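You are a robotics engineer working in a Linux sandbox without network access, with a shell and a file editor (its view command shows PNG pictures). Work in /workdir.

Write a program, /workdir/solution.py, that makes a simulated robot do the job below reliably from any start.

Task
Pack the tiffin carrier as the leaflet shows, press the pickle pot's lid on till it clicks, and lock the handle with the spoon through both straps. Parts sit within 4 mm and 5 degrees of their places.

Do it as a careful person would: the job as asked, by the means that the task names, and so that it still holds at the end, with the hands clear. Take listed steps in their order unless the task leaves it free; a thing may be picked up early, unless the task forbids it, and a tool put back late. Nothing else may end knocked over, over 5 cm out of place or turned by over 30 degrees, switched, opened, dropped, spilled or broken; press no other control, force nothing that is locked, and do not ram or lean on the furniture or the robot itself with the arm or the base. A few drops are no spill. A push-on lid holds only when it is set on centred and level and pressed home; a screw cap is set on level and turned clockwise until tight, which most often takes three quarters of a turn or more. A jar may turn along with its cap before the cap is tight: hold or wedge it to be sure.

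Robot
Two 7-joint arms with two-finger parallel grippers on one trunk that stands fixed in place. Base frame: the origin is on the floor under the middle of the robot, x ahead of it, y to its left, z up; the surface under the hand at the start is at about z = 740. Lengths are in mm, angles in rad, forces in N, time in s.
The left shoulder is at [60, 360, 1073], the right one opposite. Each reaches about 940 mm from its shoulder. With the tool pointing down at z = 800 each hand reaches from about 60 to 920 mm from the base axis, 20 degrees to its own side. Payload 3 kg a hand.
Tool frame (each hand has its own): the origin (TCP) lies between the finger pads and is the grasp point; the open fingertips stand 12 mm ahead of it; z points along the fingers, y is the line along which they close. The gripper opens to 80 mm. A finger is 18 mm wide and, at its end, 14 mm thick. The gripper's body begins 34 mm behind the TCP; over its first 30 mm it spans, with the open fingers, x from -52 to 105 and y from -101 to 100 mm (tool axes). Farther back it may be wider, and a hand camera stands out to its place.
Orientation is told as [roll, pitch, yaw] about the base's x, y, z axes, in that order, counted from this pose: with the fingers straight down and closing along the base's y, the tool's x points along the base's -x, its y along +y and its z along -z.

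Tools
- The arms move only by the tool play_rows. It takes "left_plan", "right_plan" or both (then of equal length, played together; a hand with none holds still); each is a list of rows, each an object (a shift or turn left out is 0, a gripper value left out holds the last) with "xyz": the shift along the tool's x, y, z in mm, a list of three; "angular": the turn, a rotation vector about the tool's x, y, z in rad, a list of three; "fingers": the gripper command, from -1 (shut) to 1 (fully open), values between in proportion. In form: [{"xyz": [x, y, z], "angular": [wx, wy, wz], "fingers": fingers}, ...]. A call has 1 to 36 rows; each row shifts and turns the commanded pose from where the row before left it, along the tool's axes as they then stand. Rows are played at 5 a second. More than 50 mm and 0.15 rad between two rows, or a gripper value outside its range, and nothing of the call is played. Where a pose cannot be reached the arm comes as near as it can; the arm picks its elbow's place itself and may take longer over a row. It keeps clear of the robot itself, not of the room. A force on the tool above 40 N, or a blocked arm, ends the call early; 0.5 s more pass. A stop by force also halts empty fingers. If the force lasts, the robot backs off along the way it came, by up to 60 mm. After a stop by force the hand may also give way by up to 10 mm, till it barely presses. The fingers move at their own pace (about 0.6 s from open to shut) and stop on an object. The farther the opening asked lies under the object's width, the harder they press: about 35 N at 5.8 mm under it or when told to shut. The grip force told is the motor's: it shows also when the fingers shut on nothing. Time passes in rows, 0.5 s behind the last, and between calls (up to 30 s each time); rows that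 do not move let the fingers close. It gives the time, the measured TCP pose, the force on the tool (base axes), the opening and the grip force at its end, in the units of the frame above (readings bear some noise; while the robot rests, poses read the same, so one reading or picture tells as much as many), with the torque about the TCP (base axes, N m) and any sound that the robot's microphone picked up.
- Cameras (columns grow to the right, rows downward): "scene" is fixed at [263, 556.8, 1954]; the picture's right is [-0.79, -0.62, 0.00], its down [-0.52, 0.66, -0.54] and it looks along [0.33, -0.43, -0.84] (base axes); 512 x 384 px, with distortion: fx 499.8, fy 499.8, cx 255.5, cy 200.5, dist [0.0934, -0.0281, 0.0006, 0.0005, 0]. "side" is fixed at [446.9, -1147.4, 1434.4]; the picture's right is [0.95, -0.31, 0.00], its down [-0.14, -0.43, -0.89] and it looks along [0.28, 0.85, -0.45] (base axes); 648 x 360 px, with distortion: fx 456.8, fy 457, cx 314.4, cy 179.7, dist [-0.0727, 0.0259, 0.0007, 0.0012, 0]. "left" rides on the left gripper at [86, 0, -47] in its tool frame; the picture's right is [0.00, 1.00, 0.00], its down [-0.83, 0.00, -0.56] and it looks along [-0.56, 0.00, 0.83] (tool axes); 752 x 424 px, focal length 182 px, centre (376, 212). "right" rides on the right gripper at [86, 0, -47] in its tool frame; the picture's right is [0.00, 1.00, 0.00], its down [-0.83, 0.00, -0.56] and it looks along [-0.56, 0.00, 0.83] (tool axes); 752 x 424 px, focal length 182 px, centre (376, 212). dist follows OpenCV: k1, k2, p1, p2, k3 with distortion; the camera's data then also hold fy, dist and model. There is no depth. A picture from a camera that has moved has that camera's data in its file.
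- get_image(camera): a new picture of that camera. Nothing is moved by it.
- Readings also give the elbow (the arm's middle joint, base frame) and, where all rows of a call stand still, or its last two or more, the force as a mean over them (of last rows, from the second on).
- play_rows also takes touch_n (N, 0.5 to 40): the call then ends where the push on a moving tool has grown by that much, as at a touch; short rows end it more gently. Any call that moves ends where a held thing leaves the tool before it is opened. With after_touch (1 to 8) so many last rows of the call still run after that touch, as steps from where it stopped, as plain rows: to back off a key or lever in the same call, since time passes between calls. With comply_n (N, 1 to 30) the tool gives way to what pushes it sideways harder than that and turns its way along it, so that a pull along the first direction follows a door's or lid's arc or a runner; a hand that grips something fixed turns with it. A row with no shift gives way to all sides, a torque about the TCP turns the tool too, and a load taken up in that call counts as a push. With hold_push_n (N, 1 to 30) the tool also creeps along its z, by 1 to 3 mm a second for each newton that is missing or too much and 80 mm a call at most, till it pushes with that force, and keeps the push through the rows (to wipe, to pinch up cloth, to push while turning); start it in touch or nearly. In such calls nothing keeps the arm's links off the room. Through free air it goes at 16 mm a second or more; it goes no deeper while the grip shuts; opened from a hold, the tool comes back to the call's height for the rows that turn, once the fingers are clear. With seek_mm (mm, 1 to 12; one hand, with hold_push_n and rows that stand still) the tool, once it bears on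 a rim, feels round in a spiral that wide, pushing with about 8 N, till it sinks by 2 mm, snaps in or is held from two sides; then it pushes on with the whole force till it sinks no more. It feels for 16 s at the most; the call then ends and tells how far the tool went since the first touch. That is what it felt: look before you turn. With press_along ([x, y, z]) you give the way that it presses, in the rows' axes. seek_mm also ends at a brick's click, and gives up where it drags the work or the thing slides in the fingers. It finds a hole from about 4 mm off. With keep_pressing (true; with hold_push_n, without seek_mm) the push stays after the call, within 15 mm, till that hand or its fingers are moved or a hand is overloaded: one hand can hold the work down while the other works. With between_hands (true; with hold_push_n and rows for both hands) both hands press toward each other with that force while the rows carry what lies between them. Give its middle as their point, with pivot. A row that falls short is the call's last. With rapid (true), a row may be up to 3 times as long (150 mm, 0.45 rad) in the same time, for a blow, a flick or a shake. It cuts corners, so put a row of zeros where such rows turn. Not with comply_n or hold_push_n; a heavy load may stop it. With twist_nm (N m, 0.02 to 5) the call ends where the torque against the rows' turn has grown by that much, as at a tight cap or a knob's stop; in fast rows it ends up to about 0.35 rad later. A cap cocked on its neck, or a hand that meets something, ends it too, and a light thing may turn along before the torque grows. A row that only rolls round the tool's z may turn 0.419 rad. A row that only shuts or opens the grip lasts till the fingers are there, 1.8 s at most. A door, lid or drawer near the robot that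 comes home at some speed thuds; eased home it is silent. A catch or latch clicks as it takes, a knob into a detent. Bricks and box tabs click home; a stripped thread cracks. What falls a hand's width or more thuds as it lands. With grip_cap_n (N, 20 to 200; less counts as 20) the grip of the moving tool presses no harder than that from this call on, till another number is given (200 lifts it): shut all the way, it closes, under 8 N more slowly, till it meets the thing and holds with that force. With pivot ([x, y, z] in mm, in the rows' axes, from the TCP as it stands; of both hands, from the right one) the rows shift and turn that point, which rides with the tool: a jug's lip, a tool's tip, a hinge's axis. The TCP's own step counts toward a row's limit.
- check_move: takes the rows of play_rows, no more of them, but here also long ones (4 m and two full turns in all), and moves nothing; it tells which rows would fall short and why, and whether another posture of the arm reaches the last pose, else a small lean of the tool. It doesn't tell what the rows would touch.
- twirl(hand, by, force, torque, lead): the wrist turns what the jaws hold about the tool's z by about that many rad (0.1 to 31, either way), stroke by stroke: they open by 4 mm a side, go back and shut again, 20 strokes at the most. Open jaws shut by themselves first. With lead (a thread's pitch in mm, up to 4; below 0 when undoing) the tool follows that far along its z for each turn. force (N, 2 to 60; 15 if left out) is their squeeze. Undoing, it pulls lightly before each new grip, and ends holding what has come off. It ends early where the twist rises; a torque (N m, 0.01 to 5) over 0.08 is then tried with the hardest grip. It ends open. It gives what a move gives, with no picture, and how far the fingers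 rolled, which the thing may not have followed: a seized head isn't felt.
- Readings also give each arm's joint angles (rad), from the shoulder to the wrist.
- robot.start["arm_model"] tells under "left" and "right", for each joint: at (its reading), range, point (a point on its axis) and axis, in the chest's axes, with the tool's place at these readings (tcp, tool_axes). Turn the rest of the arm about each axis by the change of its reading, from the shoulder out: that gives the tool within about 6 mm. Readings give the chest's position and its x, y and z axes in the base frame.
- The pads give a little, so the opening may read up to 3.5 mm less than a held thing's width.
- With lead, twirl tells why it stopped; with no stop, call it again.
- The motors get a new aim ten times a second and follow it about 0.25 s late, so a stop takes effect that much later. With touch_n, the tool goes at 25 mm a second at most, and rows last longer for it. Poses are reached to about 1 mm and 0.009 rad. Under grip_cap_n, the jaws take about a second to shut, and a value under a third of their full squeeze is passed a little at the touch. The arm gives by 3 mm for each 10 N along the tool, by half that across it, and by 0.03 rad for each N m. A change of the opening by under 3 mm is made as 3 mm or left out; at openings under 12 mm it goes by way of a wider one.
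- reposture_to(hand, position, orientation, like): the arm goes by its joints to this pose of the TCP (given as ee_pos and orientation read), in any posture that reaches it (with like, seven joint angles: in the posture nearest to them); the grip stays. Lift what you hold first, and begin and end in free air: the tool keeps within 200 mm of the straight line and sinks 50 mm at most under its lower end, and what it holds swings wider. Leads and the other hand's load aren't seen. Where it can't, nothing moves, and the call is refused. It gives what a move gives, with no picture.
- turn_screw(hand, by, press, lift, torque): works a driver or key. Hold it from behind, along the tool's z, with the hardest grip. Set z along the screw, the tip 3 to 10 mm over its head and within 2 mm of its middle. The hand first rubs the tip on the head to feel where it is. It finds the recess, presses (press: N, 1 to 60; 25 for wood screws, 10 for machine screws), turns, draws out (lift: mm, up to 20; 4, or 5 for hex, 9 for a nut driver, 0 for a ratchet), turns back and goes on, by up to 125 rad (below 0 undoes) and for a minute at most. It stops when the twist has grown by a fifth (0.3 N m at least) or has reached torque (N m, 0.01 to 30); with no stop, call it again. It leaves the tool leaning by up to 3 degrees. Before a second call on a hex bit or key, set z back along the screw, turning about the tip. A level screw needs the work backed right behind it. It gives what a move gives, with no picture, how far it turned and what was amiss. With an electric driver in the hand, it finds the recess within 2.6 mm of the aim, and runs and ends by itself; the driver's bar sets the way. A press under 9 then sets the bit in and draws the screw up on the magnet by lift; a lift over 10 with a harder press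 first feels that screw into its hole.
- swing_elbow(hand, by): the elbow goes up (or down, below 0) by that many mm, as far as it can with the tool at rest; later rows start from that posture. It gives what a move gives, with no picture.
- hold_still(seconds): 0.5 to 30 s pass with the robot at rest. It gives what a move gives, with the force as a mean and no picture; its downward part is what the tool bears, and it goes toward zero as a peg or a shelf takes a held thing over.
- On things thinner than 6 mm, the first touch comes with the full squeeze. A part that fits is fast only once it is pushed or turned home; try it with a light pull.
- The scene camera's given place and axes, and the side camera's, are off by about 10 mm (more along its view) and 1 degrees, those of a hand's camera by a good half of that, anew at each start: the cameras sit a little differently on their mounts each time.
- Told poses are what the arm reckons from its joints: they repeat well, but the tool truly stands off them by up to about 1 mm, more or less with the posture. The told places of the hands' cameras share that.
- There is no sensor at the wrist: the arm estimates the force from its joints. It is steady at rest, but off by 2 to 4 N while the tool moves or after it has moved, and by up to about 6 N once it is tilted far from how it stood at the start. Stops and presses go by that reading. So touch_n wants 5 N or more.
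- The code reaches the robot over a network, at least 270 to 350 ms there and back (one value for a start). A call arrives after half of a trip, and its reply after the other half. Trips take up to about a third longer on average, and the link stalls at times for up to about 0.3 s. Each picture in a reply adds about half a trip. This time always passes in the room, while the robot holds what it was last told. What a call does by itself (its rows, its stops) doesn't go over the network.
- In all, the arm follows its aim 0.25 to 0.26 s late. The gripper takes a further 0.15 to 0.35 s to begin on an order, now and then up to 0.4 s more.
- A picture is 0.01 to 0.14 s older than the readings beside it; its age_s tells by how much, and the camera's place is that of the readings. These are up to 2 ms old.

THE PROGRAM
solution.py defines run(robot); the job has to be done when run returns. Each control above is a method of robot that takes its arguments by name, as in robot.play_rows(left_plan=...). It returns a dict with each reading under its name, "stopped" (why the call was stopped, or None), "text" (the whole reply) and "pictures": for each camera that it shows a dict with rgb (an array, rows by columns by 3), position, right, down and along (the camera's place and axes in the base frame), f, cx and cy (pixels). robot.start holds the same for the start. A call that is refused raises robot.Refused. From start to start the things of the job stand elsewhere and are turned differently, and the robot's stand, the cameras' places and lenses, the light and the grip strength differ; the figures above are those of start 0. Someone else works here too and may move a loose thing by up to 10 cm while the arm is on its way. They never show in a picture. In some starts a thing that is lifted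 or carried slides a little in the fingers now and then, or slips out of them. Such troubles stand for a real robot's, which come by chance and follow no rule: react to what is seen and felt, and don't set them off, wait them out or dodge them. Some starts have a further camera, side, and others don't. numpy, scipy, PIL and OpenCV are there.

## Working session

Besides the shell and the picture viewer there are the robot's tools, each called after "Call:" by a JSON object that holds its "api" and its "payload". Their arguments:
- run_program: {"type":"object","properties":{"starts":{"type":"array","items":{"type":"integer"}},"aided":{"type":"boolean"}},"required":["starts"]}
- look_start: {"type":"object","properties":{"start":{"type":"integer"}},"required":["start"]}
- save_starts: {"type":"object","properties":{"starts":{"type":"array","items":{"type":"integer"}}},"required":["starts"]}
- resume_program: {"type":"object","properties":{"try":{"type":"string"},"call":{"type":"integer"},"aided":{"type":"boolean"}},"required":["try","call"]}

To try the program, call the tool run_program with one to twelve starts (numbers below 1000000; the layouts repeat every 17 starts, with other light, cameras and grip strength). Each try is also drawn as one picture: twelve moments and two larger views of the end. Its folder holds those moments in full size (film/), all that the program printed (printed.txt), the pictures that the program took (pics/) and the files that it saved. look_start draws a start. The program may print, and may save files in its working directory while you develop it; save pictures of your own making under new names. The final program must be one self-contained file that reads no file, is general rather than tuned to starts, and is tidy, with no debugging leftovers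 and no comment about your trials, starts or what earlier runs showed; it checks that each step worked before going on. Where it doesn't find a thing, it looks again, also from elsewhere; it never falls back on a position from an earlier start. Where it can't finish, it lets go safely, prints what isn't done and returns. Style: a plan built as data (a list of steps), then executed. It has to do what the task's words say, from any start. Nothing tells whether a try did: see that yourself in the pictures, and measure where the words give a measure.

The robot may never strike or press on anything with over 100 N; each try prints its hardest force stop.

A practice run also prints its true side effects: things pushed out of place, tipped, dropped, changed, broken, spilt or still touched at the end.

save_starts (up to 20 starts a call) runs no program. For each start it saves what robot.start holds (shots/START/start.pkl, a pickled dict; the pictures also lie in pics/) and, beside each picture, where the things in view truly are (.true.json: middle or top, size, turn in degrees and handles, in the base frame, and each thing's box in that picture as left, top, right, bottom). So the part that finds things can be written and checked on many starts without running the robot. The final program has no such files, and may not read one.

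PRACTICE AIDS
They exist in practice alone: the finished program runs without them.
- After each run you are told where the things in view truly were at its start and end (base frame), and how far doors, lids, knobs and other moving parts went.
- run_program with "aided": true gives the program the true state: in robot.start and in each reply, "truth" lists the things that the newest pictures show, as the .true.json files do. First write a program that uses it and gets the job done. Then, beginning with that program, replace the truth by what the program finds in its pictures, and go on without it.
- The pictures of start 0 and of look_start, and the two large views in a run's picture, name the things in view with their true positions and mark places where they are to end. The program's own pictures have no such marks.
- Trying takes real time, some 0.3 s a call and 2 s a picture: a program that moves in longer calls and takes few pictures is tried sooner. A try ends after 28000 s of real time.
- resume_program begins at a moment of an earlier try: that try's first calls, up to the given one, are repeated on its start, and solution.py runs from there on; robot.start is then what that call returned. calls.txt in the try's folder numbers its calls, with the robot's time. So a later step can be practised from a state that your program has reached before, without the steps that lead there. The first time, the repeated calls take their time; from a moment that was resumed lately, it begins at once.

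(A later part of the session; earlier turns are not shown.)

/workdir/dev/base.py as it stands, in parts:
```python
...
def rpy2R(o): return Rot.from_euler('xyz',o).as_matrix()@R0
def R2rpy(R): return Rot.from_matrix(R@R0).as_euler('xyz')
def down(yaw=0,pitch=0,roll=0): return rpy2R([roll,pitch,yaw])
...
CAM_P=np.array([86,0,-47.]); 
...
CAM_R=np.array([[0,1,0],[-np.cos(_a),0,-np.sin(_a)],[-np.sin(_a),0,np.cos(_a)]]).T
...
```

Call:
{"api": "run_program", "payload": {"starts": [0,7,3,6], "aided": true}}

```text
start 0: the program ran to its end; ended at 74 s after 49 calls; force stops 0; side effects: none; picture: runs/006_start0/film.png
truly, at the start (base frame, mm): tiffin frame middle [831.0, -1.0, 837.0], turned -177.0 degrees; chicken rice tin middle [651.0, 153.0, 766.0], turned -88.0 degrees; curry tin middle [831.0, -208.0, 766.0], turned 103.0 degrees; salad tin middle [846.0, 207.0, 766.0], turned 78.0 degrees; pickle pot middle [746.0, 353.0, 754.0], turned 118.0 degrees; tiffin lid middle [661.0, -288.0, 754.0], turned -31.0 degrees; tiffin handle middle [830.0, -376.0, 765.0], turned 74.0 degrees; tiffin spoon middle [653.0, -28.0, 759.0], turned -75.0 degrees; pickle pot lid middle [656.0, 379.0, 746.0], turned -33.0 degrees; spoon rest middle [653.0, -28.0, 749.0], turned -75.0 degrees
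truly, at the end (base frame, mm): tiffin frame middle [831.0, -1.0, 837.0], turned -177.0 degrees; chicken rice tin middle [651.0, 153.0, 766.0], turned -88.0 degrees; curry tin middle [831.0, -208.0, 766.0], turned 103.0 degrees; salad tin middle [846.0, 207.0, 766.0], turned 78.0 degrees; pickle pot middle [746.0, 353.0, 754.0], turned 118.0 degrees; tiffin lid middle [661.0, -288.0, 754.0], turned -31.0 degrees; tiffin handle middle [830.0, -376.0, 765.0], turned 74.0 degrees; tiffin spoon middle [653.0, -28.0, 759.0], turned -75.0 degrees; pickle pot lid middle [656.0, 379.0, 746.0], turned -33.0 degrees
699.8  249.7 1020.1] err [-0.2 -0.3  0.1] [-0.003 -0.001 -0.006] F [-0.3, 0.2, -0.5] t 6.8 pics []
left at [ 650.5  100.  1028.7] err [ 0.5  0.  -1.3] [ 0.003 -0.005  0.006] F [1.0, 0.0, -0.1] t 9.8 pics []
left at [ 640.2  230.7 1020.8] err [0.2 0.7 0.8] [-0.004  0.003 -0.001] F [0.2, -0.4, 0.5] t 12.9 pics []
left at [ 559.9  299.4 1019.9] err [-0.1 -0.6 -0.1] [ 0.003 -0.005 -0.004] F [-0.6, -1.7, 1.2] t 15.8 pics []
left at [ 679.8  330.6 1019.5] err [-0.2  0.6 -0.5] [-0.001  0.005  0.007] F [0.8, -0.7, -1.1] t 18.4 pics []
left at [ 659.8  121.7 1039.6] err [-0.2  1.7 -0.4] [ 0.002 -0.007  0.002] F [-1.6, 1.3, 0.6] t 21.8 pics []
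left at [ 700.5  197.9 1029.2] err [ 0.5 -2.1 -0.8] [-0.     0.    -0.005] F [-1.1, 0.8, 1.7] t 26.1 pics []
left at [ 449.6  449.5 1100.6] err [-0.4 -0.5  0.6] [0.002 0.005 0.008] F [0.5, -0.7, -0.9] t 29.8 pics []
left at [ 450.9  450.3 1100.9] err [0.9 0.3 0.9] [-0.005 -0.    -0.01 ] F [-0.1, -1.3, 0.0] t 32.4 pics []
left at [ 449.2  450.5 1099.9] err [-0.8  0.5 -0.1] [ 0.002  0.006 -0.001] F [0.9, -0.9, -0.2] t 34.8 pics []
left at [ 450.2  449.8 1099.8] err [ 0.2 -0.2 -0.2] [ 0.    -0.007  0.   ] F [-0.2, -0.7, -1.1] t 37.3 pics []
right at [ 600.4 -199.8 1080.2] err [0.4 0.2 0.2] [-0.002  0.     0.   ] F [-0.8, -1.0, 0.8] t 40.2 pics []
right at [ 700.4 -250.  1019.6] err [ 0.4  0.  -0.4] [0.    0.    0.002] F [0.0, -0.2, 1.9] t 43.2 pics []
right at [ 649.8 -100.5 1030.5] err [-0.2 -0.5  0.5] [-0.    -0.002 -0.004] F [0.4, 0.0, 1.3] t 46.1 pics []
right at [ 640.6 -229.7 1019.3] err [ 0.6  0.3 -0.7] [ 0.005 -0.001  0.001] F [0.8, 0.4, 2.2] t 49.0 pics []
right at [ 560.  -299.9 1021.7] err [0.  0.1 1.7] [-0.005  0.004  0.004] F [1.3, -0.8, 2.0] t 51.9 pics []
right at [ 680.  -330.2 1019.3] err [ 0.  -0.2 -0.7] [ 0.008  0.005 -0.005] F [-2.0, -0.7, -0.5] t 54.2 pics []
right at [ 659.9 -121.1 1038.9] err [-0.1 -1.1 -1.1] [-0.004 -0.011  0.004] F [1.9, 0.0, 1.5] t 57.6 pics []
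right at [ 699.2 -200.  1029.7] err [-0.8  0.  -0.3] [0.    0.007 0.006] F [0.5, -1.3, 2.0] t 61.1 pics []
right at [ 448.8 -447.3 1100. ] err [-1.2  2.7  0. ] [-0.    -0.001 -0.005] F [-0.5, -1.5, -0.6] t 65.6 pics []
right at [ 449.8 -449.6 1100. ] err [-0.2  0.4  0. ] [-0.    -0.001 -0.005] F [-0.2, -0.5, -0.6] t 68.1 pics []
right at [ 450.6 -450.4 1099.9] err [ 0.6 -0.4 -0.1] [ 0.    -0.002  0.003] F [-0.3, -0.6, -0.6] t 70.6 pics []
right at [ 449.1 -450.4 1100. ] err [-0.9 -0.4  0. ] [-0.006  0.006  0.005] F [0.3, -0.8, 0.5] t 73.8 pics []

start 7: the program ran to its end; ended at 72 s after 49 calls; force stops 0; side effects: none; picture: runs/006_start7/film.png
truly, at the start (base frame, mm): tiffin frame middle [730.0, 1.0, 837.0], turned -57.0 degrees; chicken rice tin middle [658.0, 214.0, 766.0], turned -37.0 degrees; curry tin middle [790.0, -207.0, 766.0], turned 178.0 degrees; salad tin middle [919.0, 189.0, 766.0], turned -147.0 degrees; pickle pot middle [846.0, 370.0, 754.0], turned 6.0 degrees; tiffin lid middle [653.0, -184.0, 754.0], turned 3.0 degrees; tiffin handle middle [639.0, -367.0, 765.0], turned 53.0 degrees; tiffin spoon middle [584.0, -2.0, 759.0], turned -79.0 degrees; pickle pot lid middle [709.0, 347.0, 746.0], turned 91.0 degrees; spoon rest middle [584.0, -2.0, 749.0], turned -79.0 degrees; leaflet middle [1010.0, -138.0, 873.0], turned -101.0 degrees
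truly, at the end (base frame, mm): tiffin frame middle [730.0, 1.0, 837.0], turned -57.0 degrees; chicken rice tin middle [658.0, 214.0, 766.0], turned -37.0 degrees; curry tin middle [790.0, -207.0, 766.0], turned 178.0 degrees; salad tin middle [919.0, 189.0, 766.0], turned -147.0 degrees; pickle pot middle [846.0, 370.0, 754.0], turned 6.0 degrees; tiffin lid middle [653.0, -184.0, 754.0], turned 3.0 degrees; tiffin handle middle [639.0, -367.0, 765.0], turned 53.0 degrees; tiffin spoon middle [584.0, -2.0, 759.0], turned -79.0 degrees; pickle pot lid middle [709.0, 347.0, 746.0], turned 91.0 degrees
700.   250.3 1020.3] err [0.  0.3 0.3] [-0.001  0.002 -0.002] F [-0.9, 0.2, -0.7] t 6.9 pics []
left at [ 649.7  100.5 1030.6] err [-0.3  0.5  0.6] [ 0.004 -0.004  0.004] F [-1.5, -0.4, 0.3] t 9.8 pics []
left at [ 640.1  229.4 1018.5] err [ 0.1 -0.6 -1.5] [-0.007  0.002 -0.001] F [-2.0, -1.2, 0.1] t 12.7 pics []
left at [ 560.2  299.6 1020.5] err [ 0.2 -0.4  0.5] [ 0.003 -0.009 -0.003] F [0.1, -0.6, -0.4] t 15.7 pics []
left at [ 680.5  330.1 1018.8] err [ 0.5  0.1 -1.2] [-0.002  0.007  0.002] F [-2.2, 0.0, 0.5] t 18.1 pics []
left at [ 660.   121.9 1040.6] err [0.  1.9 0.6] [ 0.002 -0.002  0.002] F [-0.5, 2.1, 0.7] t 20.8 pics []
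left at [ 699.7  198.5 1028.9] err [-0.3 -1.5 -1.1] [-0.003  0.004 -0.008] F [-0.8, -1.2, 0.7] t 24.3 pics []
left at [ 449.   447.3 1100.6] err [-1.  -2.7  0.6] [0.006 0.001 0.006] F [-1.7, 1.8, 0.6] t 28.8 pics []
left at [ 449.4  451.  1099. ] err [-0.6  1.  -1. ] [-0.005 -0.001  0.   ] F [-0.5, 0.6, 1.0] t 32.0 pics []
left at [ 450.5  450.9 1099.9] err [ 0.5  0.9 -0.1] [-0.005 -0.001  0.   ] F [-0.9, 1.4, 0.6] t 34.5 pics []
left at [ 449.1  449.5 1100.8] err [-0.9 -0.5  0.8] [0.006 0.002 0.001] F [-0.5, 1.4, 0.0] t 37.0 pics []
right at [ 599.5 -199.3 1080. ] err [-0.5  0.7  0. ] [-0.002  0.002 -0.002] F [-1.0, -1.5, 0.6] t 40.0 pics []
right at [ 700.4 -250.4 1020.4] err [ 0.4 -0.4  0.4] [-0.001  0.003  0.007] F [-1.8, -0.1, -1.2] t 42.8 pics []
right at [ 650.2  -99.8 1030. ] err [0.2 0.2 0. ] [-0.    -0.007 -0.005] F [1.1, -0.6, -0.6] t 45.8 pics []
right at [ 640.5 -229.7 1019.3] err [ 0.5  0.3 -0.7] [ 0.004 -0.     0.   ] F [0.5, 0.8, -2.2] t 48.7 pics []
right at [ 559.7 -299.9 1020. ] err [-0.3  0.1  0. ] [ 0.    -0.004  0.002] F [0.2, 1.5, -1.7] t 51.7 pics []
right at [ 680.  -330.4 1019.5] err [ 0.  -0.4 -0.5] [-0.002  0.01  -0.002] F [-1.5, -1.9, -0.3] t 54.1 pics []
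right at [ 659.7 -119.9 1040.5] err [-0.3  0.1  0.5] [ 0.003 -0.009  0.001] F [0.0, 0.5, 0.7] t 57.0 pics []
right at [ 699.9 -200.6 1030. ] err [-0.1 -0.6  0. ] [-0.004  0.004  0.002] F [-1.9, 1.3, -1.3] t 60.5 pics []
right at [ 449.6 -448.8 1099.2] err [-0.4  1.2 -0.8] [ 0.003 -0.003 -0.004] F [0.3, -0.1, -0.8] t 64.2 pics []
right at [ 450.2 -450.3 1100.2] err [ 0.2 -0.3  0.2] [ 0.002 -0.    -0.001] F [-0.2, -1.1, -0.6] t 66.7 pics []
right at [ 450.2 -450.2 1100.2] err [ 0.2 -0.2  0.2] [-0.006  0.004 -0.001] F [0.0, -1.8, -1.2] t 69.2 pics []
right at [ 449.7 -450.  1099.7] err [-0.3  0.  -0.3] [ 0. -0.  0.] F [-0.4, -1.6, -0.2] t 71.8 pics []

start 3: the program ran to its end; ended at 78 s after 49 calls; force stops 0; side effects: none; picture: runs/006_start3/film.png
truly, at the start (base frame, mm): tiffin frame middle [751.0, 225.0, 837.0], turned -89.0 degrees; chicken rice tin middle [653.0, 412.0, 766.0], turned -87.0 degrees; curry tin middle [839.0, 6.0, 766.0], turned -26.0 degrees; salad tin middle [808.0, 396.0, 766.0], turned 25.0 degrees; pickle pot middle [665.0, 519.0, 754.0], turned -1.0 degrees; tiffin lid middle [614.0, -17.0, 754.0], turned -80.0 degrees; tiffin handle middle [760.0, -194.0, 765.0], turned 125.0 degrees; tiffin spoon middle [609.0, 189.0, 759.0], turned -106.0 degrees; pickle pot lid middle [750.0, 573.0, 746.0], turned -47.0 degrees; spoon rest middle [609.0, 189.0, 749.0], turned -106.0 degrees
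truly, at the end (base frame, mm): tiffin frame middle [751.0, 225.0, 837.0], turned -89.0 degrees; chicken rice tin middle [653.0, 412.0, 766.0], turned -87.0 degrees; curry tin middle [839.0, 6.0, 766.0], turned -26.0 degrees; salad tin middle [808.0, 396.0, 766.0], turned 25.0 degrees; pickle pot middle [665.0, 519.0, 754.0], turned -1.0 degrees; tiffin lid middle [614.0, -17.0, 754.0], turned -80.0 degrees; tiffin handle middle [760.0, -194.0, 765.0], turned 125.0 degrees; tiffin spoon middle [609.0, 189.0, 759.0], turned -106.0 degrees; pickle pot lid middle [750.0, 573.0, 746.0], turned -47.0 degrees
 t 5.9 pics []
left at [ 700.5  250.1 1020. ] err [0.5 0.1 0. ] [ 0.002 -0.003 -0.004] F [1.2, 0.7, 0.2] t 9.1 pics []
left at [ 649.6   99.7 1030.1] err [-0.4 -0.3  0.1] [-0.005  0.003  0.004] F [0.8, 0.5, 1.3] t 12.2 pics []
left at [ 640.4  229.7 1020.3] err [ 0.4 -0.3  0.3] [-0.003 -0.002 -0.005] F [0.4, 0.0, 0.4] t 15.2 pics []
left at [ 559.8  299.6 1020.8] err [-0.2 -0.4  0.8] [ 0.001  0.005 -0.004] F [2.3, 0.1, 1.0] t 18.2 pics []
left at [ 680.1  331.4 1019.7] err [ 0.1  1.4 -0.3] [ 0.    -0.001  0.007] F [0.3, 0.3, 0.7] t 20.7 pics []
left at [ 659.5  118.5 1040. ] err [-0.5 -1.5  0. ] [ 0.002 -0.002 -0.002] F [-0.3, 0.0, 1.1] t 23.7 pics []
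left at [ 700.   201.6 1030.1] err [0.  1.6 0.1] [-0.002 -0.001 -0.004] F [1.3, -0.8, 0.1] t 27.4 pics []
left at [ 448.5  448.2 1100.5] err [-1.5 -1.8  0.5] [ 0.005 -0.002  0.008] F [0.8, -0.2, 1.0] t 31.1 pics []
left at [ 450.5  450.  1100.2] err [0.5 0.  0.2] [ 0.     0.001 -0.003] F [-0.2, 0.4, 1.7] t 33.8 pics []
left at [ 449.7  450.  1100.4] err [-0.3  0.   0.4] [ 0.     0.001 -0.003] F [0.4, 0.8, 1.6] t 36.4 pics []
left at [ 449.7  449.8 1099.4] err [-0.3 -0.2 -0.6] [-0.002  0.001  0.004] F [0.3, 0.4, 2.3] t 39.0 pics []
right at [ 599.9 -199.1 1079.9] err [-0.1  0.9 -0.1] [-0.002  0.002  0.   ] F [-1.2, -0.8, 0.2] t 42.0 pics []
right at [ 700.4 -250.7 1020.6] err [ 0.4 -0.7  0.6] [ 0.002 -0.004 -0.002] F [0.6, -0.3, 0.9] t 45.7 pics []
right at [ 650.1 -101.  1029.1] err [ 0.1 -1.  -0.9] [-0.002  0.005  0.001] F [1.5, -0.8, 2.1] t 48.7 pics []
right at [ 639.8 -229.6 1020.2] err [-0.2  0.4  0.2] [ 0.001 -0.005  0.002] F [1.6, 1.8, 0.6] t 51.8 pics []
right at [ 559.9 -298.8 1020.4] err [-0.1  1.2  0.4] [0.003 0.    0.005] F [-0.9, 0.4, 0.3] t 54.8 pics []
right at [ 679.9 -332.2 1019.9] err [-0.1 -2.2 -0.1] [-0.003  0.    -0.002] F [-0.9, 0.7, 0.8] t 57.9 pics []
right at [ 661.9 -121.2 1039.5] err [ 1.9 -1.2 -0.5] [-0.001  0.001 -0.005] F [0.7, -0.4, -0.4] t 61.5 pics []
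right at [ 699.  -198.  1030.4] err [-1.   2.   0.4] [0.002 0.    0.002] F [0.5, 0.4, 1.5] t 65.8 pics []
right at [ 449.7 -450.1 1099.5] err [-0.3 -0.1 -0.5] [0.005 0.001 0.002] F [-0.8, 0.4, 0.6] t 69.6 pics []
right at [ 450.2 -449.7 1100. ] err [0.2 0.3 0. ] [-0.003 -0.001 -0.004] F [-0.6, 1.3, 0.9] t 72.2 pics []
right at [ 450.2 -449.9 1100.7] err [0.2 0.1 0.7] [-0.003 -0.001 -0.004] F [-0.7, 0.1, 0.8] t 74.8 pics []
right at [ 450.2 -450.1 1100.2] err [ 0.2 -0.1  0.2] [0.003 0.002 0.004] F [-0.4, 1.5, -0.3] t 77.4 pics []

start 6: the program ran to its end; ended at 78 s after 49 calls; force stops 0; side effects: none; picture: runs/006_start6/film.png
truly, at the start (base frame, mm): tiffin frame middle [813.0, 85.0, 837.0], turned -96.0 degrees; chicken rice tin middle [581.0, 283.0, 766.0], turned -84.0 degrees; curry tin middle [831.0, -162.0, 766.0], turned -132.0 degrees; salad tin middle [840.0, 252.0, 766.0], turned -111.0 degrees; pickle pot middle [691.0, 276.0, 754.0], turned 40.0 degrees; tiffin lid middle [636.0, -197.0, 754.0], turned -78.0 degrees; tiffin handle middle [656.0, -354.0, 765.0], turned -78.0 degrees; tiffin spoon middle [627.0, 18.0, 759.0], turned -116.0 degrees; pickle pot lid middle [734.0, 414.0, 746.0], turned 4.0 degrees; spoon rest middle [627.0, 18.0, 749.0], turned -116.0 degrees
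truly, at the end (base frame, mm): tiffin frame middle [813.0, 85.0, 837.0], turned -96.0 degrees; chicken rice tin middle [581.0, 283.0, 766.0], turned -84.0 degrees; curry tin middle [831.0, -162.0, 766.0], turned -132.0 degrees; salad tin middle [840.0, 252.0, 766.0], turned -111.0 degrees; pickle pot middle [691.0, 276.0, 754.0], turned 40.0 degrees; tiffin lid middle [636.0, -197.0, 754.0], turned -78.0 degrees; tiffin handle middle [656.0, -354.0, 765.0], turned -78.0 degrees; tiffin spoon middle [627.0, 18.0, 759.0], turned -116.0 degrees; pickle pot lid middle [734.0, 414.0, 746.0], turned 4.0 degrees
 -0.1] t 3.4 pics []
left at [ 699.8  250.7 1019.8] err [-0.2  0.7 -0.2] [-0.003  0.002  0.002] F [-2.3, 1.0, 0.3] t 6.4 pics []
left at [ 649.7   99.4 1029.2] err [-0.3 -0.6 -0.8] [ 0.002 -0.001 -0.003] F [1.3, 3.6, 0.6] t 9.4 pics []
left at [ 640.2  230.  1020.6] err [0.2 0.  0.6] [-0.001 -0.002  0.005] F [-0.2, 0.6, -0.7] t 12.4 pics []
left at [ 560.3  299.4 1020.4] err [ 0.3 -0.6  0.4] [ 0.007  0.    -0.008] F [-0.4, 0.6, -0.2] t 15.4 pics []
left at [ 679.4  331.1 1019.5] err [-0.6  1.1 -0.5] [-0.002  0.003  0.006] F [0.0, 4.6, 0.7] t 18.6 pics []
left at [ 659.5  121.5 1040.7] err [-0.5  1.5  0.7] [-0.007 -0.004 -0.004] F [-0.6, -0.4, -1.5] t 22.1 pics []
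left at [ 700.7  198.4 1030. ] err [ 0.7 -1.6  0. ] [0.005 0.    0.002] F [-1.8, 1.0, -1.8] t 26.6 pics []
left at [ 449.6  450.7 1100.7] err [-0.4  0.7  0.7] [-0.002  0.002  0.006] F [1.3, 1.3, -1.3] t 30.4 pics []
left at [ 450.6  450.  1099.7] err [ 0.6  0.  -0.3] [ 0.     0.004 -0.007] F [0.0, 1.9, -0.5] t 33.0 pics []
left at [ 449.2  449.7 1100.6] err [-0.8 -0.3  0.6] [0.005 0.001 0.001] F [0.9, 2.0, -0.7] t 35.5 pics []
left at [ 450.1  450.2 1099.4] err [ 0.1  0.2 -0.6] [ 0.002 -0.007  0.001] F [0.1, 2.5, 0.5] t 38.1 pics []
right at [ 600.  -201.5 1080.4] err [ 0.  -1.5  0.4] [0. 0. 0.] F [-1.7, 0.3, 0.5] t 41.9 pics []
right at [ 699.8 -248.4 1020. ] err [-0.2  1.6  0. ] [-0.004 -0.002  0.002] F [0.0, -0.1, -0.2] t 45.6 pics []
right at [ 650.7 -100.  1030.3] err [0.7 0.  0.3] [ 0.002  0.002 -0.003] F [0.2, 0.4, 0.9] t 48.6 pics []
right at [ 640.2 -229.8 1020. ] err [0.2 0.2 0. ] [ 0.004 -0.     0.   ] F [-1.5, 0.1, -0.3] t 51.8 pics []
right at [ 560.  -299.5 1020. ] err [0.  0.5 0. ] [-0.002  0.     0.001] F [-2.8, 1.1, -0.1] t 54.8 pics []
right at [ 680.6 -331.  1020. ] err [ 0.6 -1.   0. ] [-0.005 -0.002  0.001] F [-2.8, -0.3, 0.2] t 57.3 pics []
right at [ 660.2 -121.6 1040.4] err [ 0.2 -1.6  0.4] [ 0.003 -0.004 -0.006] F [1.5, 0.6, -0.6] t 60.9 pics []
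right at [ 700.3 -198.3 1030.5] err [0.3 1.7 0.5] [0.002 0.004 0.002] F [0.7, 1.4, 0.0] t 65.2 pics []
right at [ 449.8 -450.4 1100. ] err [-0.2 -0.4  0. ] [ 0.    -0.     0.002] F [0.8, 1.7, 0.2] t 69.1 pics []
right at [ 450.8 -449.2 1100.2] err [0.8 0.8 0.2] [ 0.    -0.002  0.002] F [1.2, 1.3, 0.1] t 71.7 pics []
right at [ 450.  -450.2 1100.1] err [ 0.  -0.2  0.1] [ 0.    -0.002  0.002] F [1.7, 1.3, 0.7] t 74.3 pics []
right at [ 449.5 -449.6 1100.2] err [-0.5  0.4  0.2] [-0.005  0.006 -0.005] F [0.6, 0.9, -0.1] t 76.8 pics []
```

```bash
ls /workdir/runs
```

```text
002_start0
003_start0
004_start7
005_start7
006_start0
006_start3
006_start6
006_start7
```

```bash
cd /workdir; cat > dev/chk.py <<'E'
import sys; sys.path.insert(0,'dev')
from base import *
np.set_printoptions(precision=4,suppress=True,linewidth=200)
data=pickle.load(open('runs/006_start0/cal.pkl','rb'))
st=pickle.load(open('shots/0/start.pkl','rb'))
def fk(m,q):
    p=np.array(m['tcp'],float); R=np.array(m['tool_axes']).T
    for i in range(6,-1,-1):
        a=np.array(m['axis'][i]); a/=np.linalg.norm(a); c=np.array(m['point'][i])
        Q=Rot.from_rotvec(a*(q[i]-m['at'][i])).as_matrix()
        p=c+Q@(p-c); R=Q@R
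    return p+[0,0,1073],R
for h,r,pic in data:
    p=np.array(r[h+'_ee_pos']); R=rpy2R(r[h+'_orientation'])
    C=np.array([pic['right'],pic['down'],pic['along']]).T
    t=R.T@(pic['position']-p); w=Rot.from_matrix(R.T@C@CAM_R.T).as_rotvec()
    pf,Rf=fk(st['arm_model'][h],r[h+'_joint angles'])
    Rc=C@CAM_R.T; pc=pic['position']-Rc@CAM_P
    print(h,t.round(1),w,'| fk-cam',(pf-pc).round(1),Rot.from_matrix(Rf@Rc.T).as_rotvec(),'| cam tcp',pc.round(1),R2rpy(Rc),r[h+'_opening'])
E
python3 dev/chk.py
```

```text
left [ 85.8   1.5 -46.2] [ 0.     -0.0034  0.0019] | fk-cam [-0.2 -1.3  0.8] [-0.0014  0.0023  0.0031] | cam tcp [ 600.4  200.7 1080.1] [ 0.002   0.0006 -0.0019] 80.0
left [ 87.2   0.4 -47. ] [-0.0018  0.0017 -0.0024] | fk-cam [ 0.3 -1.2  0.5] [-0.003   0.0012 -0.0017] | cam tcp [ 699.8  251.2 1019.9] [ 0.0018 -0.0013 -1.0506] 80.0
left [ 85.5   1.6 -47.4] [-0.0012 -0.0009  0.0029] | fk-cam [-0.4 -0.5 -0.5] [0.0008 0.0022 0.004 ] | cam tcp [ 651.2  101.4 1029. ] [0.0031 0.3431 0.0039] 80.0
left [ 84.7   0.6 -47.1] [ 0.0007 -0.0016  0.0013] | fk-cam [ 0.2 -1.7  0.5] [-0.0006  0.0006  0.0006] | cam tcp [ 640.5  232.1 1021. ] [-0.0007  0.0034  1.0447] 80.0
left [ 85.7   0.9 -47. ] [-0.0038  0.0019 -0.0013] | fk-cam [-0.3 -0.8 -0.2] [-0.0015 -0.0009 -0.0032] | cam tcp [ 560.1  300.6 1019.8] [ 0.0063 -0.3521 -0.0036] 80.0
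left [ 85.6   1.3 -47.1] [-0.0041 -0.0017  0.0012] | fk-cam [-0.1 -0.9  0.1] [-0.0023  0.001   0.002 ] | cam tcp [ 680.2  332.  1019. ] [-0.433   0.178   0.0066] 80.0
left [ 85.4   0.8 -46.7] [-0.0024 -0.0016  0.002 ] | fk-cam [-0.6 -0.9 -0.3] [-0.0024  0.0013  0.001 ] | cam tcp [ 660.5  122.5 1039.6] [ 0.44    0.1674 -0.0005] 80.0
left [ 86.9   0.4 -46.7] [-0.0003  0.0029  0.0011] | fk-cam [ 0.5 -0.9  0.6] [-0.0024 -0.0009  0.0018] | cam tcp [ 700.8  199.1 1029. ] [-0.0001  0.3519 -1.5772] 80.0
left [ 86.1   1.7 -48. ] [-0.0049 -0.0001  0.0077] | fk-cam [-0.3 -0.6 -0.9] [-0.0017  0.0001  0.0108] | cam tcp [ 449.9  450.8 1101.6] [0.0033 0.4409 0.0005] 80.0
left [ 85.6   1.2 -46.8] [-0.0016 -0.0005  0.0006] | fk-cam [-0.2 -1.3  0.4] [-0.002  -0.0003  0.0022] | cam tcp [ 451.2  451.5 1100.6] [-0.0037  0.4355 -0.0127] 40.0
left [ 85.3   1.  -46.8] [-0.0023 -0.0014  0.0006] | fk-cam [-0.5 -0.4  0.4] [-0.0017  0.0009  0.0019] | cam tcp [ 449.8  451.6 1099.5] [ 0.004   0.4406 -0.0007] 0.0
left [ 85.3   0.9 -47.1] [-0.0033  0.0009  0.0014] | fk-cam [-0.7 -0.1  0.3] [-0.0021  0.0015  0.004 ] | cam tcp [ 450.8  450.7 1099.5] [ 0.0027  0.4299 -0.0015] 80.0
right [ 84.9  -0.5 -47.4] [-0.0044 -0.0015  0.0026] | fk-cam [-0.2 -0.2 -0.7] [-0.0045  0.0019  0.0004] | cam tcp [ 601.6 -200.3 1080.7] [ 0.0024 -0.0015 -0.0026] 80.0
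right [ 86.   -0.3 -47.9] [-0.0012 -0.0017  0.0034] | fk-cam [-0.9 -0.6 -1.4] [-0.0029 -0.0002  0.0021] | cam tcp [ 700.9 -250.2 1020.6] [ 0.0012 -0.0017  1.0456] 80.0
right [ 84.9  -0.2 -48.1] [-0.0033  0.0014 -0.0032] | fk-cam [-1.9  0.7 -0.8] [-0.0041  0.0016  0.0004] | cam tcp [ 651.1 -100.2 1031.1] [ 0.0045  0.3484 -0.0006] 80.0
right [ 85.7   0.1 -48.3] [-0.001   0.0017 -0.0023] | fk-cam [-0.1 -1.  -0.3] [-0.0023 -0.0018 -0.002 ] | cam tcp [ 641.  -229.7 1020.4] [ 0.004   0.0057 -1.0437] 80.0
right [ 84.8   0.2 -47.2] [0.0003 0.0007 0.0066] | fk-cam [-1.5  1.  -1. ] [-0.0021  0.0006  0.0075] | cam tcp [ 561.  -300.2 1022.2] [-0.0029 -0.3443 -0.001 ] 80.0
right [ 85.1   0.2 -47.9] [-0.0002 -0.0035  0.0009] | fk-cam [-1.2  0.5 -1.2] [-0.0007  0.002   0.0038] | cam tcp [ 681.3 -330.6 1020.3] [ 0.4438  0.1772 -0.0064] 80.0
right [ 85.   -0.2 -47.5] [-0.0026  0.0006  0.    ] | fk-cam [-1.5  0.  -0.1] [-0.0015  0.0006  0.0014] | cam tcp [ 660.9 -121.  1039.2] [-0.4374  0.1645  0.0027] 80.0
right [ 86.7  -0.7 -47.6] [ 0.0004 -0.0015  0.0062] | fk-cam [-1.6  0.1 -1.8] [-0.0031  0.004   0.0048] | cam tcp [ 700.5 -200.4 1030.6] [0.0044 0.3476 1.5723] 80.0
right [ 85.1  -0.2 -47.9] [-0.0021 -0.0013  0.0009] | fk-cam [-0.7  0.7 -0.3] [-0.0021 -0.0011  0.002 ] | cam tcp [ 450.1 -447.5 1100.5] [ 0.0017  0.4337 -0.006 ] 80.0
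right [ 85.5  -0.4 -47.9] [-0.0023 -0.0015  0.0008] | fk-cam [-1.   0.2 -1. ] [-0.0025  0.0004  0.0011] | cam tcp [ 450.8 -450.  1100.7] [ 0.0019  0.4335 -0.0058] 40.0
right [ 85.5  -0.3 -48. ] [-0.0013  0.     -0.0001] | fk-cam [-1.1 -0.1 -0.4] [-0.0024 -0.0007  0.0015] | cam tcp [ 451.5 -450.6 1100.6] [0.0014 0.434  0.0031] 0.0
right [ 85.4   0.1 -48. ] [-0.0037 -0.0013  0.0011] | fk-cam [-1.2 -0.2 -1.1] [-0.0021  0.0018  0.0008] | cam tcp [ 450.1 -450.2 1100.7] [-0.0039  0.4407  0.0007] 79.9
```

```bash
cd /workdir; cat > dev/ba.py <<'E'
import sys,time; sys.path.insert(0,'dev')
from base import *
from scipy.optimize import least_squares
np.set_printoptions(precision=4,suppress=True,linewidth=200)
def feats(pic):
    g=cv2.cvtColor(pic['rgb'],cv2.COLOR_RGB2GRAY)
    g=cv2.createCLAHE(2.0,(6,4)).apply(g)
    m=np.full(g.shape,255,np.uint8); m[365:]=0; m[255:,150:330]=0; m[255:,425:600]=0
    try: s=cv2.SIFT_create(2500,contrastThreshold=0.02,enable_precise_upscale=True)
    except: raise
    k,d=s.detectAndCompute(g,m)
    uv=np.array([x.pt for x in k]); d=np.sqrt(d/d.sum(1,keepdims=True))
    return uv,d,np.array([x.size for x in k])
def camof(pic): return np.array(pic['position'],float),Rot.from_matrix(np.array([pic['right'],pic['down'],pic['along']]).T).as_matrix()
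def rays(pic,uv,off=0): return np.c_[(uv[:,0]+off-pic['cx'])/pic['f'],(uv[:,1]+off-pic['cy'])/pic['f'],np.ones(len(uv))]
def match(pics):
    F=[feats(p) for p in pics]; M=[]
    for i in range(len(pics)):
        for j in range(i+1,len(pics)):
            ci,Ri=camof(pics[i]); cj,Rj=camof(pics[j])
            if np.linalg.norm(ci-cj)<40: continue
            a=rays(pics[i],F[i][0])@Ri.T; b=rays(pics[j],F[j][0])@Rj.T
            a/=np.linalg.norm(a,axis=1)[:,None]; b/=np.linalg.norm(b,axis=1)[:,None]
            t=(cj-ci)/np.linalg.norm(cj-ci)
            S=F[i][1]@F[j][1].T
            jj=S.argmax(1); ii=np.arange(len(jj)); s1=S[ii,jj]
            mutual=S.argmax(0)[jj]==ii
            S[ii,jj]=-1; s2=S.max(1)
            ok=mutual&(np.sqrt(2-2*np.minimum(s1,1))<0.8*np.sqrt(2-2*s2))
            e=np.abs(np.einsum('ij,ij->i',np.cross(t,a),b[jj]))
            ok&=e<0.05
            for x in ii[ok]: M.append((i,j,*F[i][0][x],*F[j][0][jj[x]],max(F[i][2][x],F[j][2][jj[x]])))
    return np.array(M)
def solve(pics,M,off=0,extra=False,verbose=True):
    C=np.array([camof(p)[0] for p in pics]); R=np.array([camof(p)[1] for p in pics])
    i=M[:,0].astype(int); j=M[:,1].astype(int)
    w=1/np.maximum(1,M[:,6]/3)
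    def res(x):
        pic=dict(pics[0]); 
        if extra: pic['f']+=x[6]; pic['cx']+=x[7]; pic['cy']+=x[8]
        a0=rays(pic,M[:,2:4],off); b0=rays(pic,M[:,4:6],off)
        Rc=R@Rot.from_rotvec(x[3:6]/100).as_matrix(); Cc=C+R@x[:3]
        a=np.einsum('nij,nj->ni',Rc[i],a0); b=np.einsum('nij,nj->ni',Rc[j],b0); t=Cc[j]-Cc[i]
        la=np.cross(b,t); lb=np.cross(t,a)
        e=np.einsum('ni,ni->n',lb,b)
        ga=np.einsum('nji,nj->ni',Rc[i],la)[:,:2]; gb=np.einsum('nji,nj->ni',Rc[j],lb)[:,:2]
        return w*pic['f']*e/np.sqrt((ga**2).sum(1)+(gb**2).sum(1))
    x=np.zeros(9 if extra else 6)
    for sc in (3,1,0.3):
        o=least_squares(res,x,loss='cauchy',f_scale=sc); x=o.x
    r=res(x)
    cov=np.linalg.inv(o.jac.T@o.jac)*0.3**2
    if verbose: print(len(M),'med',np.median(np.abs(r)).round(3),'x',x.round(2),'sd',np.sqrt(np.diag(cov)).round(2))
    return x,r
if __name__=='__main__':
    out={}
    for s in (0,7,3,6):
        data=pickle.load(open(f'runs/006_start{s}/cal.pkl','rb'))
        for h in ('left','right'):
            pics=[p for hh,r,p in data if hh==h][:9]
            t=time.time(); M=match(pics); print(s,h,time.time()-t)
            out[s,h]=solve(pics,M)[0]; solve(pics,M,0.5); solve(pics,M,0,True)
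    pickle.dump(out,open('dev/cal006.pkl','wb'))
E
python3 dev/ba.py
```

```text
0 left 0.6994180679321289
927 med 0.18 x [-1.86  0.7  -4.85 -0.43  0.27  0.46] sd [0.19 0.29 0.46 0.06 0.04 0.05]
927 med 0.176 x [-2.36  0.33 -4.26 -0.24  0.15  0.47] sd [0.2  0.28 0.44 0.06 0.05 0.05]
927 med 0.175 x [-2.28  0.35 -4.21 -0.25  0.17  0.47 -0.06 -0.43 -0.47] sd [0.27 0.35 0.76 0.09 0.07 0.06 0.3  0.2  0.23]
0 right 1.165841817855835
1028 med 0.261 x [-3.08 -9.61 11.64  0.08 -1.17  0.82] sd [0.23 0.3  0.55 0.06 0.05 0.05]
1028 med 0.272 x [-3.37 -9.94 11.3   0.24 -1.32  0.75] sd [0.17 0.32 0.54 0.06 0.04 0.05]
1028 med 0.258 x [-3.52 -9.46  9.59  0.09 -1.29  0.77  0.65 -0.47  0.01] sd [0.2  0.37 0.36 0.1  0.08 0.05 0.19 0.2  0.25]
7 left 0.8454122543334961
971 med 0.179 x [ 5.76 -1.54  0.85  0.   -1.3   0.71] sd [0.16 0.16 0.3  0.04 0.04 0.06]
971 med 0.184 x [ 5.26 -1.86  1.24  0.18 -1.43  0.73] sd [0.17 0.16 0.29 0.04 0.04 0.06]
971 med 0.178 x [ 3.57 -1.06  2.89 -0.03 -1.64  0.79 -0.87 -1.78  0.31] sd [0.34 0.36 0.82 0.12 0.08 0.06 0.41 0.27 0.3 ]
7 right 0.7213518619537354
1296 med 0.146 x [ 4.18  0.04  1.16 -0.65 -0.1   0.95] sd [0.2  0.2  0.35 0.04 0.04 0.04]
1296 med 0.139 x [ 3.45 -0.33  0.85 -0.54 -0.14  0.92] sd [0.17 0.19 0.36 0.04 0.04 0.04]
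1296 med 0.139 x [ 3.38 -0.19  0.34 -0.63 -0.15  0.94  0.28 -0.53 -0.24] sd [0.24 0.22 0.54 0.08 0.04 0.04 0.22 0.13 0.2 ]
3 left 0.9290816783905029
1858 med 0.175 x [0.78 3.59 0.1  0.43 0.03 0.84] sd [0.18 0.14 0.22 0.03 0.04 0.03]
1858 med 0.164 x [ 0.22  3.47 -0.06  0.61 -0.06  0.87] sd [0.18 0.14 0.21 0.03 0.04 0.03]
1858 med 0.158 x [-0.06  3.52  0.35  0.65 -0.08  0.88 -0.26 -0.69 -0.53] sd [0.24 0.16 0.39 0.05 0.04 0.03 0.18 0.13 0.14]
3 right 0.8570644855499268
681 med 0.292 x [  0.54   0.4  -10.5   -1.66   1.07   0.02] sd [0.28 0.27 0.45 0.05 0.04 0.06]
681 med 0.278 x [ -0.03   0.45 -10.    -1.4    0.97  -0.06] sd [0.29 0.28 0.47 0.06 0.05 0.06]
681 med 0.261 x [-0.8  -0.45 -8.28 -1.38  0.99 -0.03 -0.99 -0.69 -0.99] sd [0.3  0.37 0.58 0.11 0.06 0.06 0.24 0.21 0.26]
6 left 0.810401439666748
1526 med 0.162 x [-3.19  2.05 -4.66 -0.35  0.17  1.19] sd [0.16 0.14 0.26 0.04 0.04 0.04]
1526 med 0.164 x [-3.76  1.95 -4.09 -0.11  0.08  1.19] sd [0.14 0.18 0.26 0.05 0.03 0.04]
1526 med 0.161 x [-3.62  2.22 -4.98 -0.37  0.11  1.2   0.24 -0.37  0.14] sd [0.25 0.18 0.52 0.09 0.04 0.04 0.23 0.15 0.21]
6 right 0.677187442779541
886 med 0.157 x [ 1.77  6.91 -1.97 -0.65  0.61  0.43] sd [0.19 0.26 0.43 0.05 0.04 0.04]
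886 med 0.163 x [ 1.07  6.4  -2.01 -0.52  0.55  0.4 ] sd [0.18 0.26 0.42 0.05 0.04 0.05]
886 med 0.164 x [ 1.26  6.57 -2.12 -0.56  0.58  0.41  0.07 -0.34 -0.34] sd [0.3  0.36 0.73 0.1  0.05 0.05 0.29 0.19 0.28]
```

```bash
cd /workdir; cat > dev/fing.py <<'E'
import sys,time; sys.path.insert(0,'dev')
from ba import *
out={}
tiles=[]
for s in (0,7,3,6):
    data=pickle.load(open(f'runs/006_start{s}/cal.pkl','rb'))
    for h in ('left','right'):
        pics=[p for hh,r,p in data if hh==h]
        M=match(pics[:9]); x=solve(pics[:9],M,0.5,verbose=False)[0]; out[s,h]=x
        Rc=CAM_R@Rot.from_rotvec(x[3:]/100).as_matrix(); c=CAM_P+CAM_R@x[:3]
        k=5
        Y,Z=np.meshgrid(np.arange(-75,75,1/k),np.arange(-36,24,1/k))
        P=np.stack([np.full_like(Y,9),Y,Z],-1)
        q=(P-c)@Rc; u=q[...,0]/q[...,2]*182.5+375.5; v=q[...,1]/q[...,2]*182.5+211.5
        im=cv2.remap(pics[8]['rgb'][:,:,::-1].copy(),u.astype('f'),v.astype('f'),cv2.INTER_CUBIC)
        im=(255*(im/255.)**0.6).astype(np.uint8)
        for y in (-40,40,0): im[::4,int((y+75)*k)]=(0,255,0)
        for z in (0,12): im[int((z+36)*k),::4]=(0,255,0)
        tiles.append(im)
pickle.dump(out,open('dev/cal006.pkl','wb'))
cv2.imwrite('view/a.png',np.vstack([np.hstack(tiles[i:i+2]) for i in range(0,8,2)]))
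E
python3 dev/fing.py
```

```text
(no output)
```

View /workdir/view/a.png

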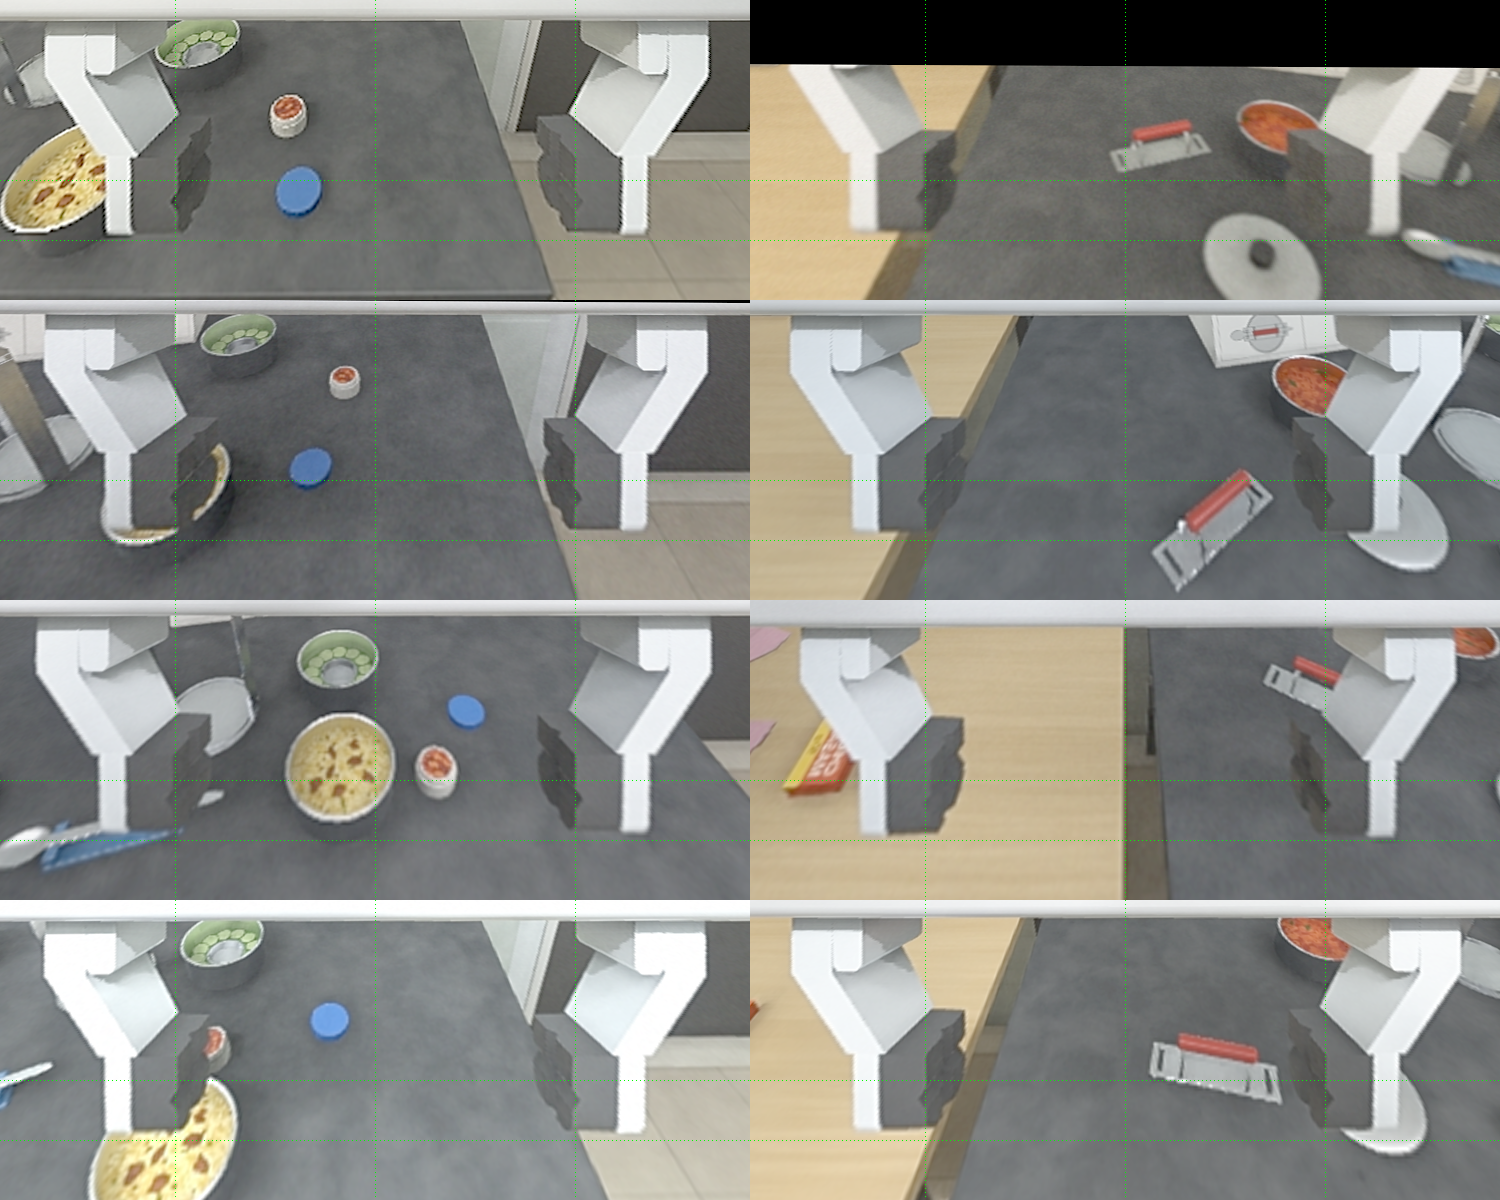

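```bash
cd /workdir; cat dev/base.py > solution.py; cat >> solution.py <<'E'
def run(robot):
    np.set_printoptions(precision=4,suppress=True,linewidth=200)
    log=open('log.txt','w')
    h='right'
    def campose():
        pic=robot.get_image(camera=h)['pictures'][h]
        C=Rot.from_matrix(np.array([pic['right'],pic['down'],pic['along']]).T).as_matrix()
        R=C@CAM_R.T
        return pic['position']-R@CAM_P,R
    p,R=campose()
    def mv(q,Q,hold=0,tag=''):
        nonlocal p,R
        q=np.array(q,float); w=Rot.from_matrix(Q@R.T).as_rotvec()
        n=int(max(1,np.ceil(np.linalg.norm(q-p)/40),np.ceil(np.linalg.norm(w)/.14)))
        rows=[]
        for i in range(n):
            rows.append({'xyz':(R.T@(q-p)/n).tolist(),'angular':(R.T@w/n).tolist()}); R=Rot.from_rotvec(w/n).as_matrix()@R
        rows+=[{'xyz':[0,0,0]}]*hold
        p=q;R=Q
        r=robot.play_rows(right_plan=rows)
        pc,Rc=campose()
        print(tag,'cam',(pc-p).round(2),Rot.from_matrix(Rc@R.T).as_rotvec(),'read',(r[h+'_ee_pos']-p).round(2),Rot.from_matrix(rpy2R(r[h+'_orientation'])@R.T).as_rotvec().round(3),r[h+'_wrist_force'],file=log)
    Q=down(1.57,-0.3)
    mv([720,-150,1000],Q,0,'far')
    mv(p,Q,2,'hold'); mv(p,Q,2,'hold')
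    for i in range(4): mv(p+[0,0,-0.3],Q,0,'z-.3')
    for i in range(4): mv(p+[0.3,0,0],Q,0,'x.3')
    for i in range(5): Q=Rot.from_rotvec([0,0,0.002]).as_matrix()@Q; mv(p,Q,0,'yaw.002')
    for i in range(5): Q=Rot.from_rotvec([0.002,0,0]).as_matrix()@Q; mv(p,Q,0,'rx.002')
    for i in range(3): mv(p+[0,20,0],Q,1,'y20')
    mv([600,-300,1000],down(),1,'far')
    mv([740,0,1000],down(0.8),1,'far')
    mv([740,0,1000],down(0.8),2,'hold')
    mv([500,-400,900],down(-0.8),2,'far')
    mv([720,-150,1000],down(1.57,-0.3),2,'far')
    log.close()
E
```

```text
(no output)
```

Call:
{"api": "run_program", "payload": {"starts": [7], "aided": true}}

```text
start 7: the program ran to its end; ended at 59 s after 59 calls; force stops 0; side effects: none; picture: runs/007_start7/film.png
truly, at the start (base frame, mm): tiffin frame middle [730.0, 1.0, 837.0], turned -57.0 degrees; chicken rice tin middle [658.0, 214.0, 766.0], turned -37.0 degrees; curry tin middle [790.0, -207.0, 766.0], turned 178.0 degrees; salad tin middle [919.0, 189.0, 766.0], turned -147.0 degrees; pickle pot middle [846.0, 370.0, 754.0], turned 6.0 degrees; tiffin lid middle [653.0, -184.0, 754.0], turned 3.0 degrees; tiffin handle middle [639.0, -367.0, 765.0], turned 53.0 degrees; tiffin spoon middle [584.0, -2.0, 759.0], turned -79.0 degrees; pickle pot lid middle [709.0, 347.0, 746.0], turned 91.0 degrees; spoon rest middle [584.0, -2.0, 749.0], turned -79.0 degrees; leaflet middle [1010.0, -138.0, 873.0], turned -101.0 degrees
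truly, at the end (base frame, mm): tiffin frame middle [730.0, 1.0, 837.0], turned -57.0 degrees; chicken rice tin middle [658.0, 214.0, 766.0], turned -37.0 degrees; curry tin middle [790.0, -207.0, 766.0], turned 178.0 degrees; salad tin middle [919.0, 189.0, 766.0], turned -147.0 degrees; pickle pot middle [846.0, 370.0, 754.0], turned 6.0 degrees; tiffin lid middle [653.0, -184.0, 754.0], turned 3.0 degrees; tiffin handle middle [639.0, -367.0, 765.0], turned 53.0 degrees; tiffin spoon middle [584.0, -2.0, 759.0], turned -79.0 degrees; pickle pot lid middle [709.0, 347.0, 746.0], turned 91.0 degrees; spoon rest middle [584.0, -2.0, 749.0], turned -79.0 degrees; leaflet middle [1010.0, -138.0, 873.0], turned -101.0 degrees
```

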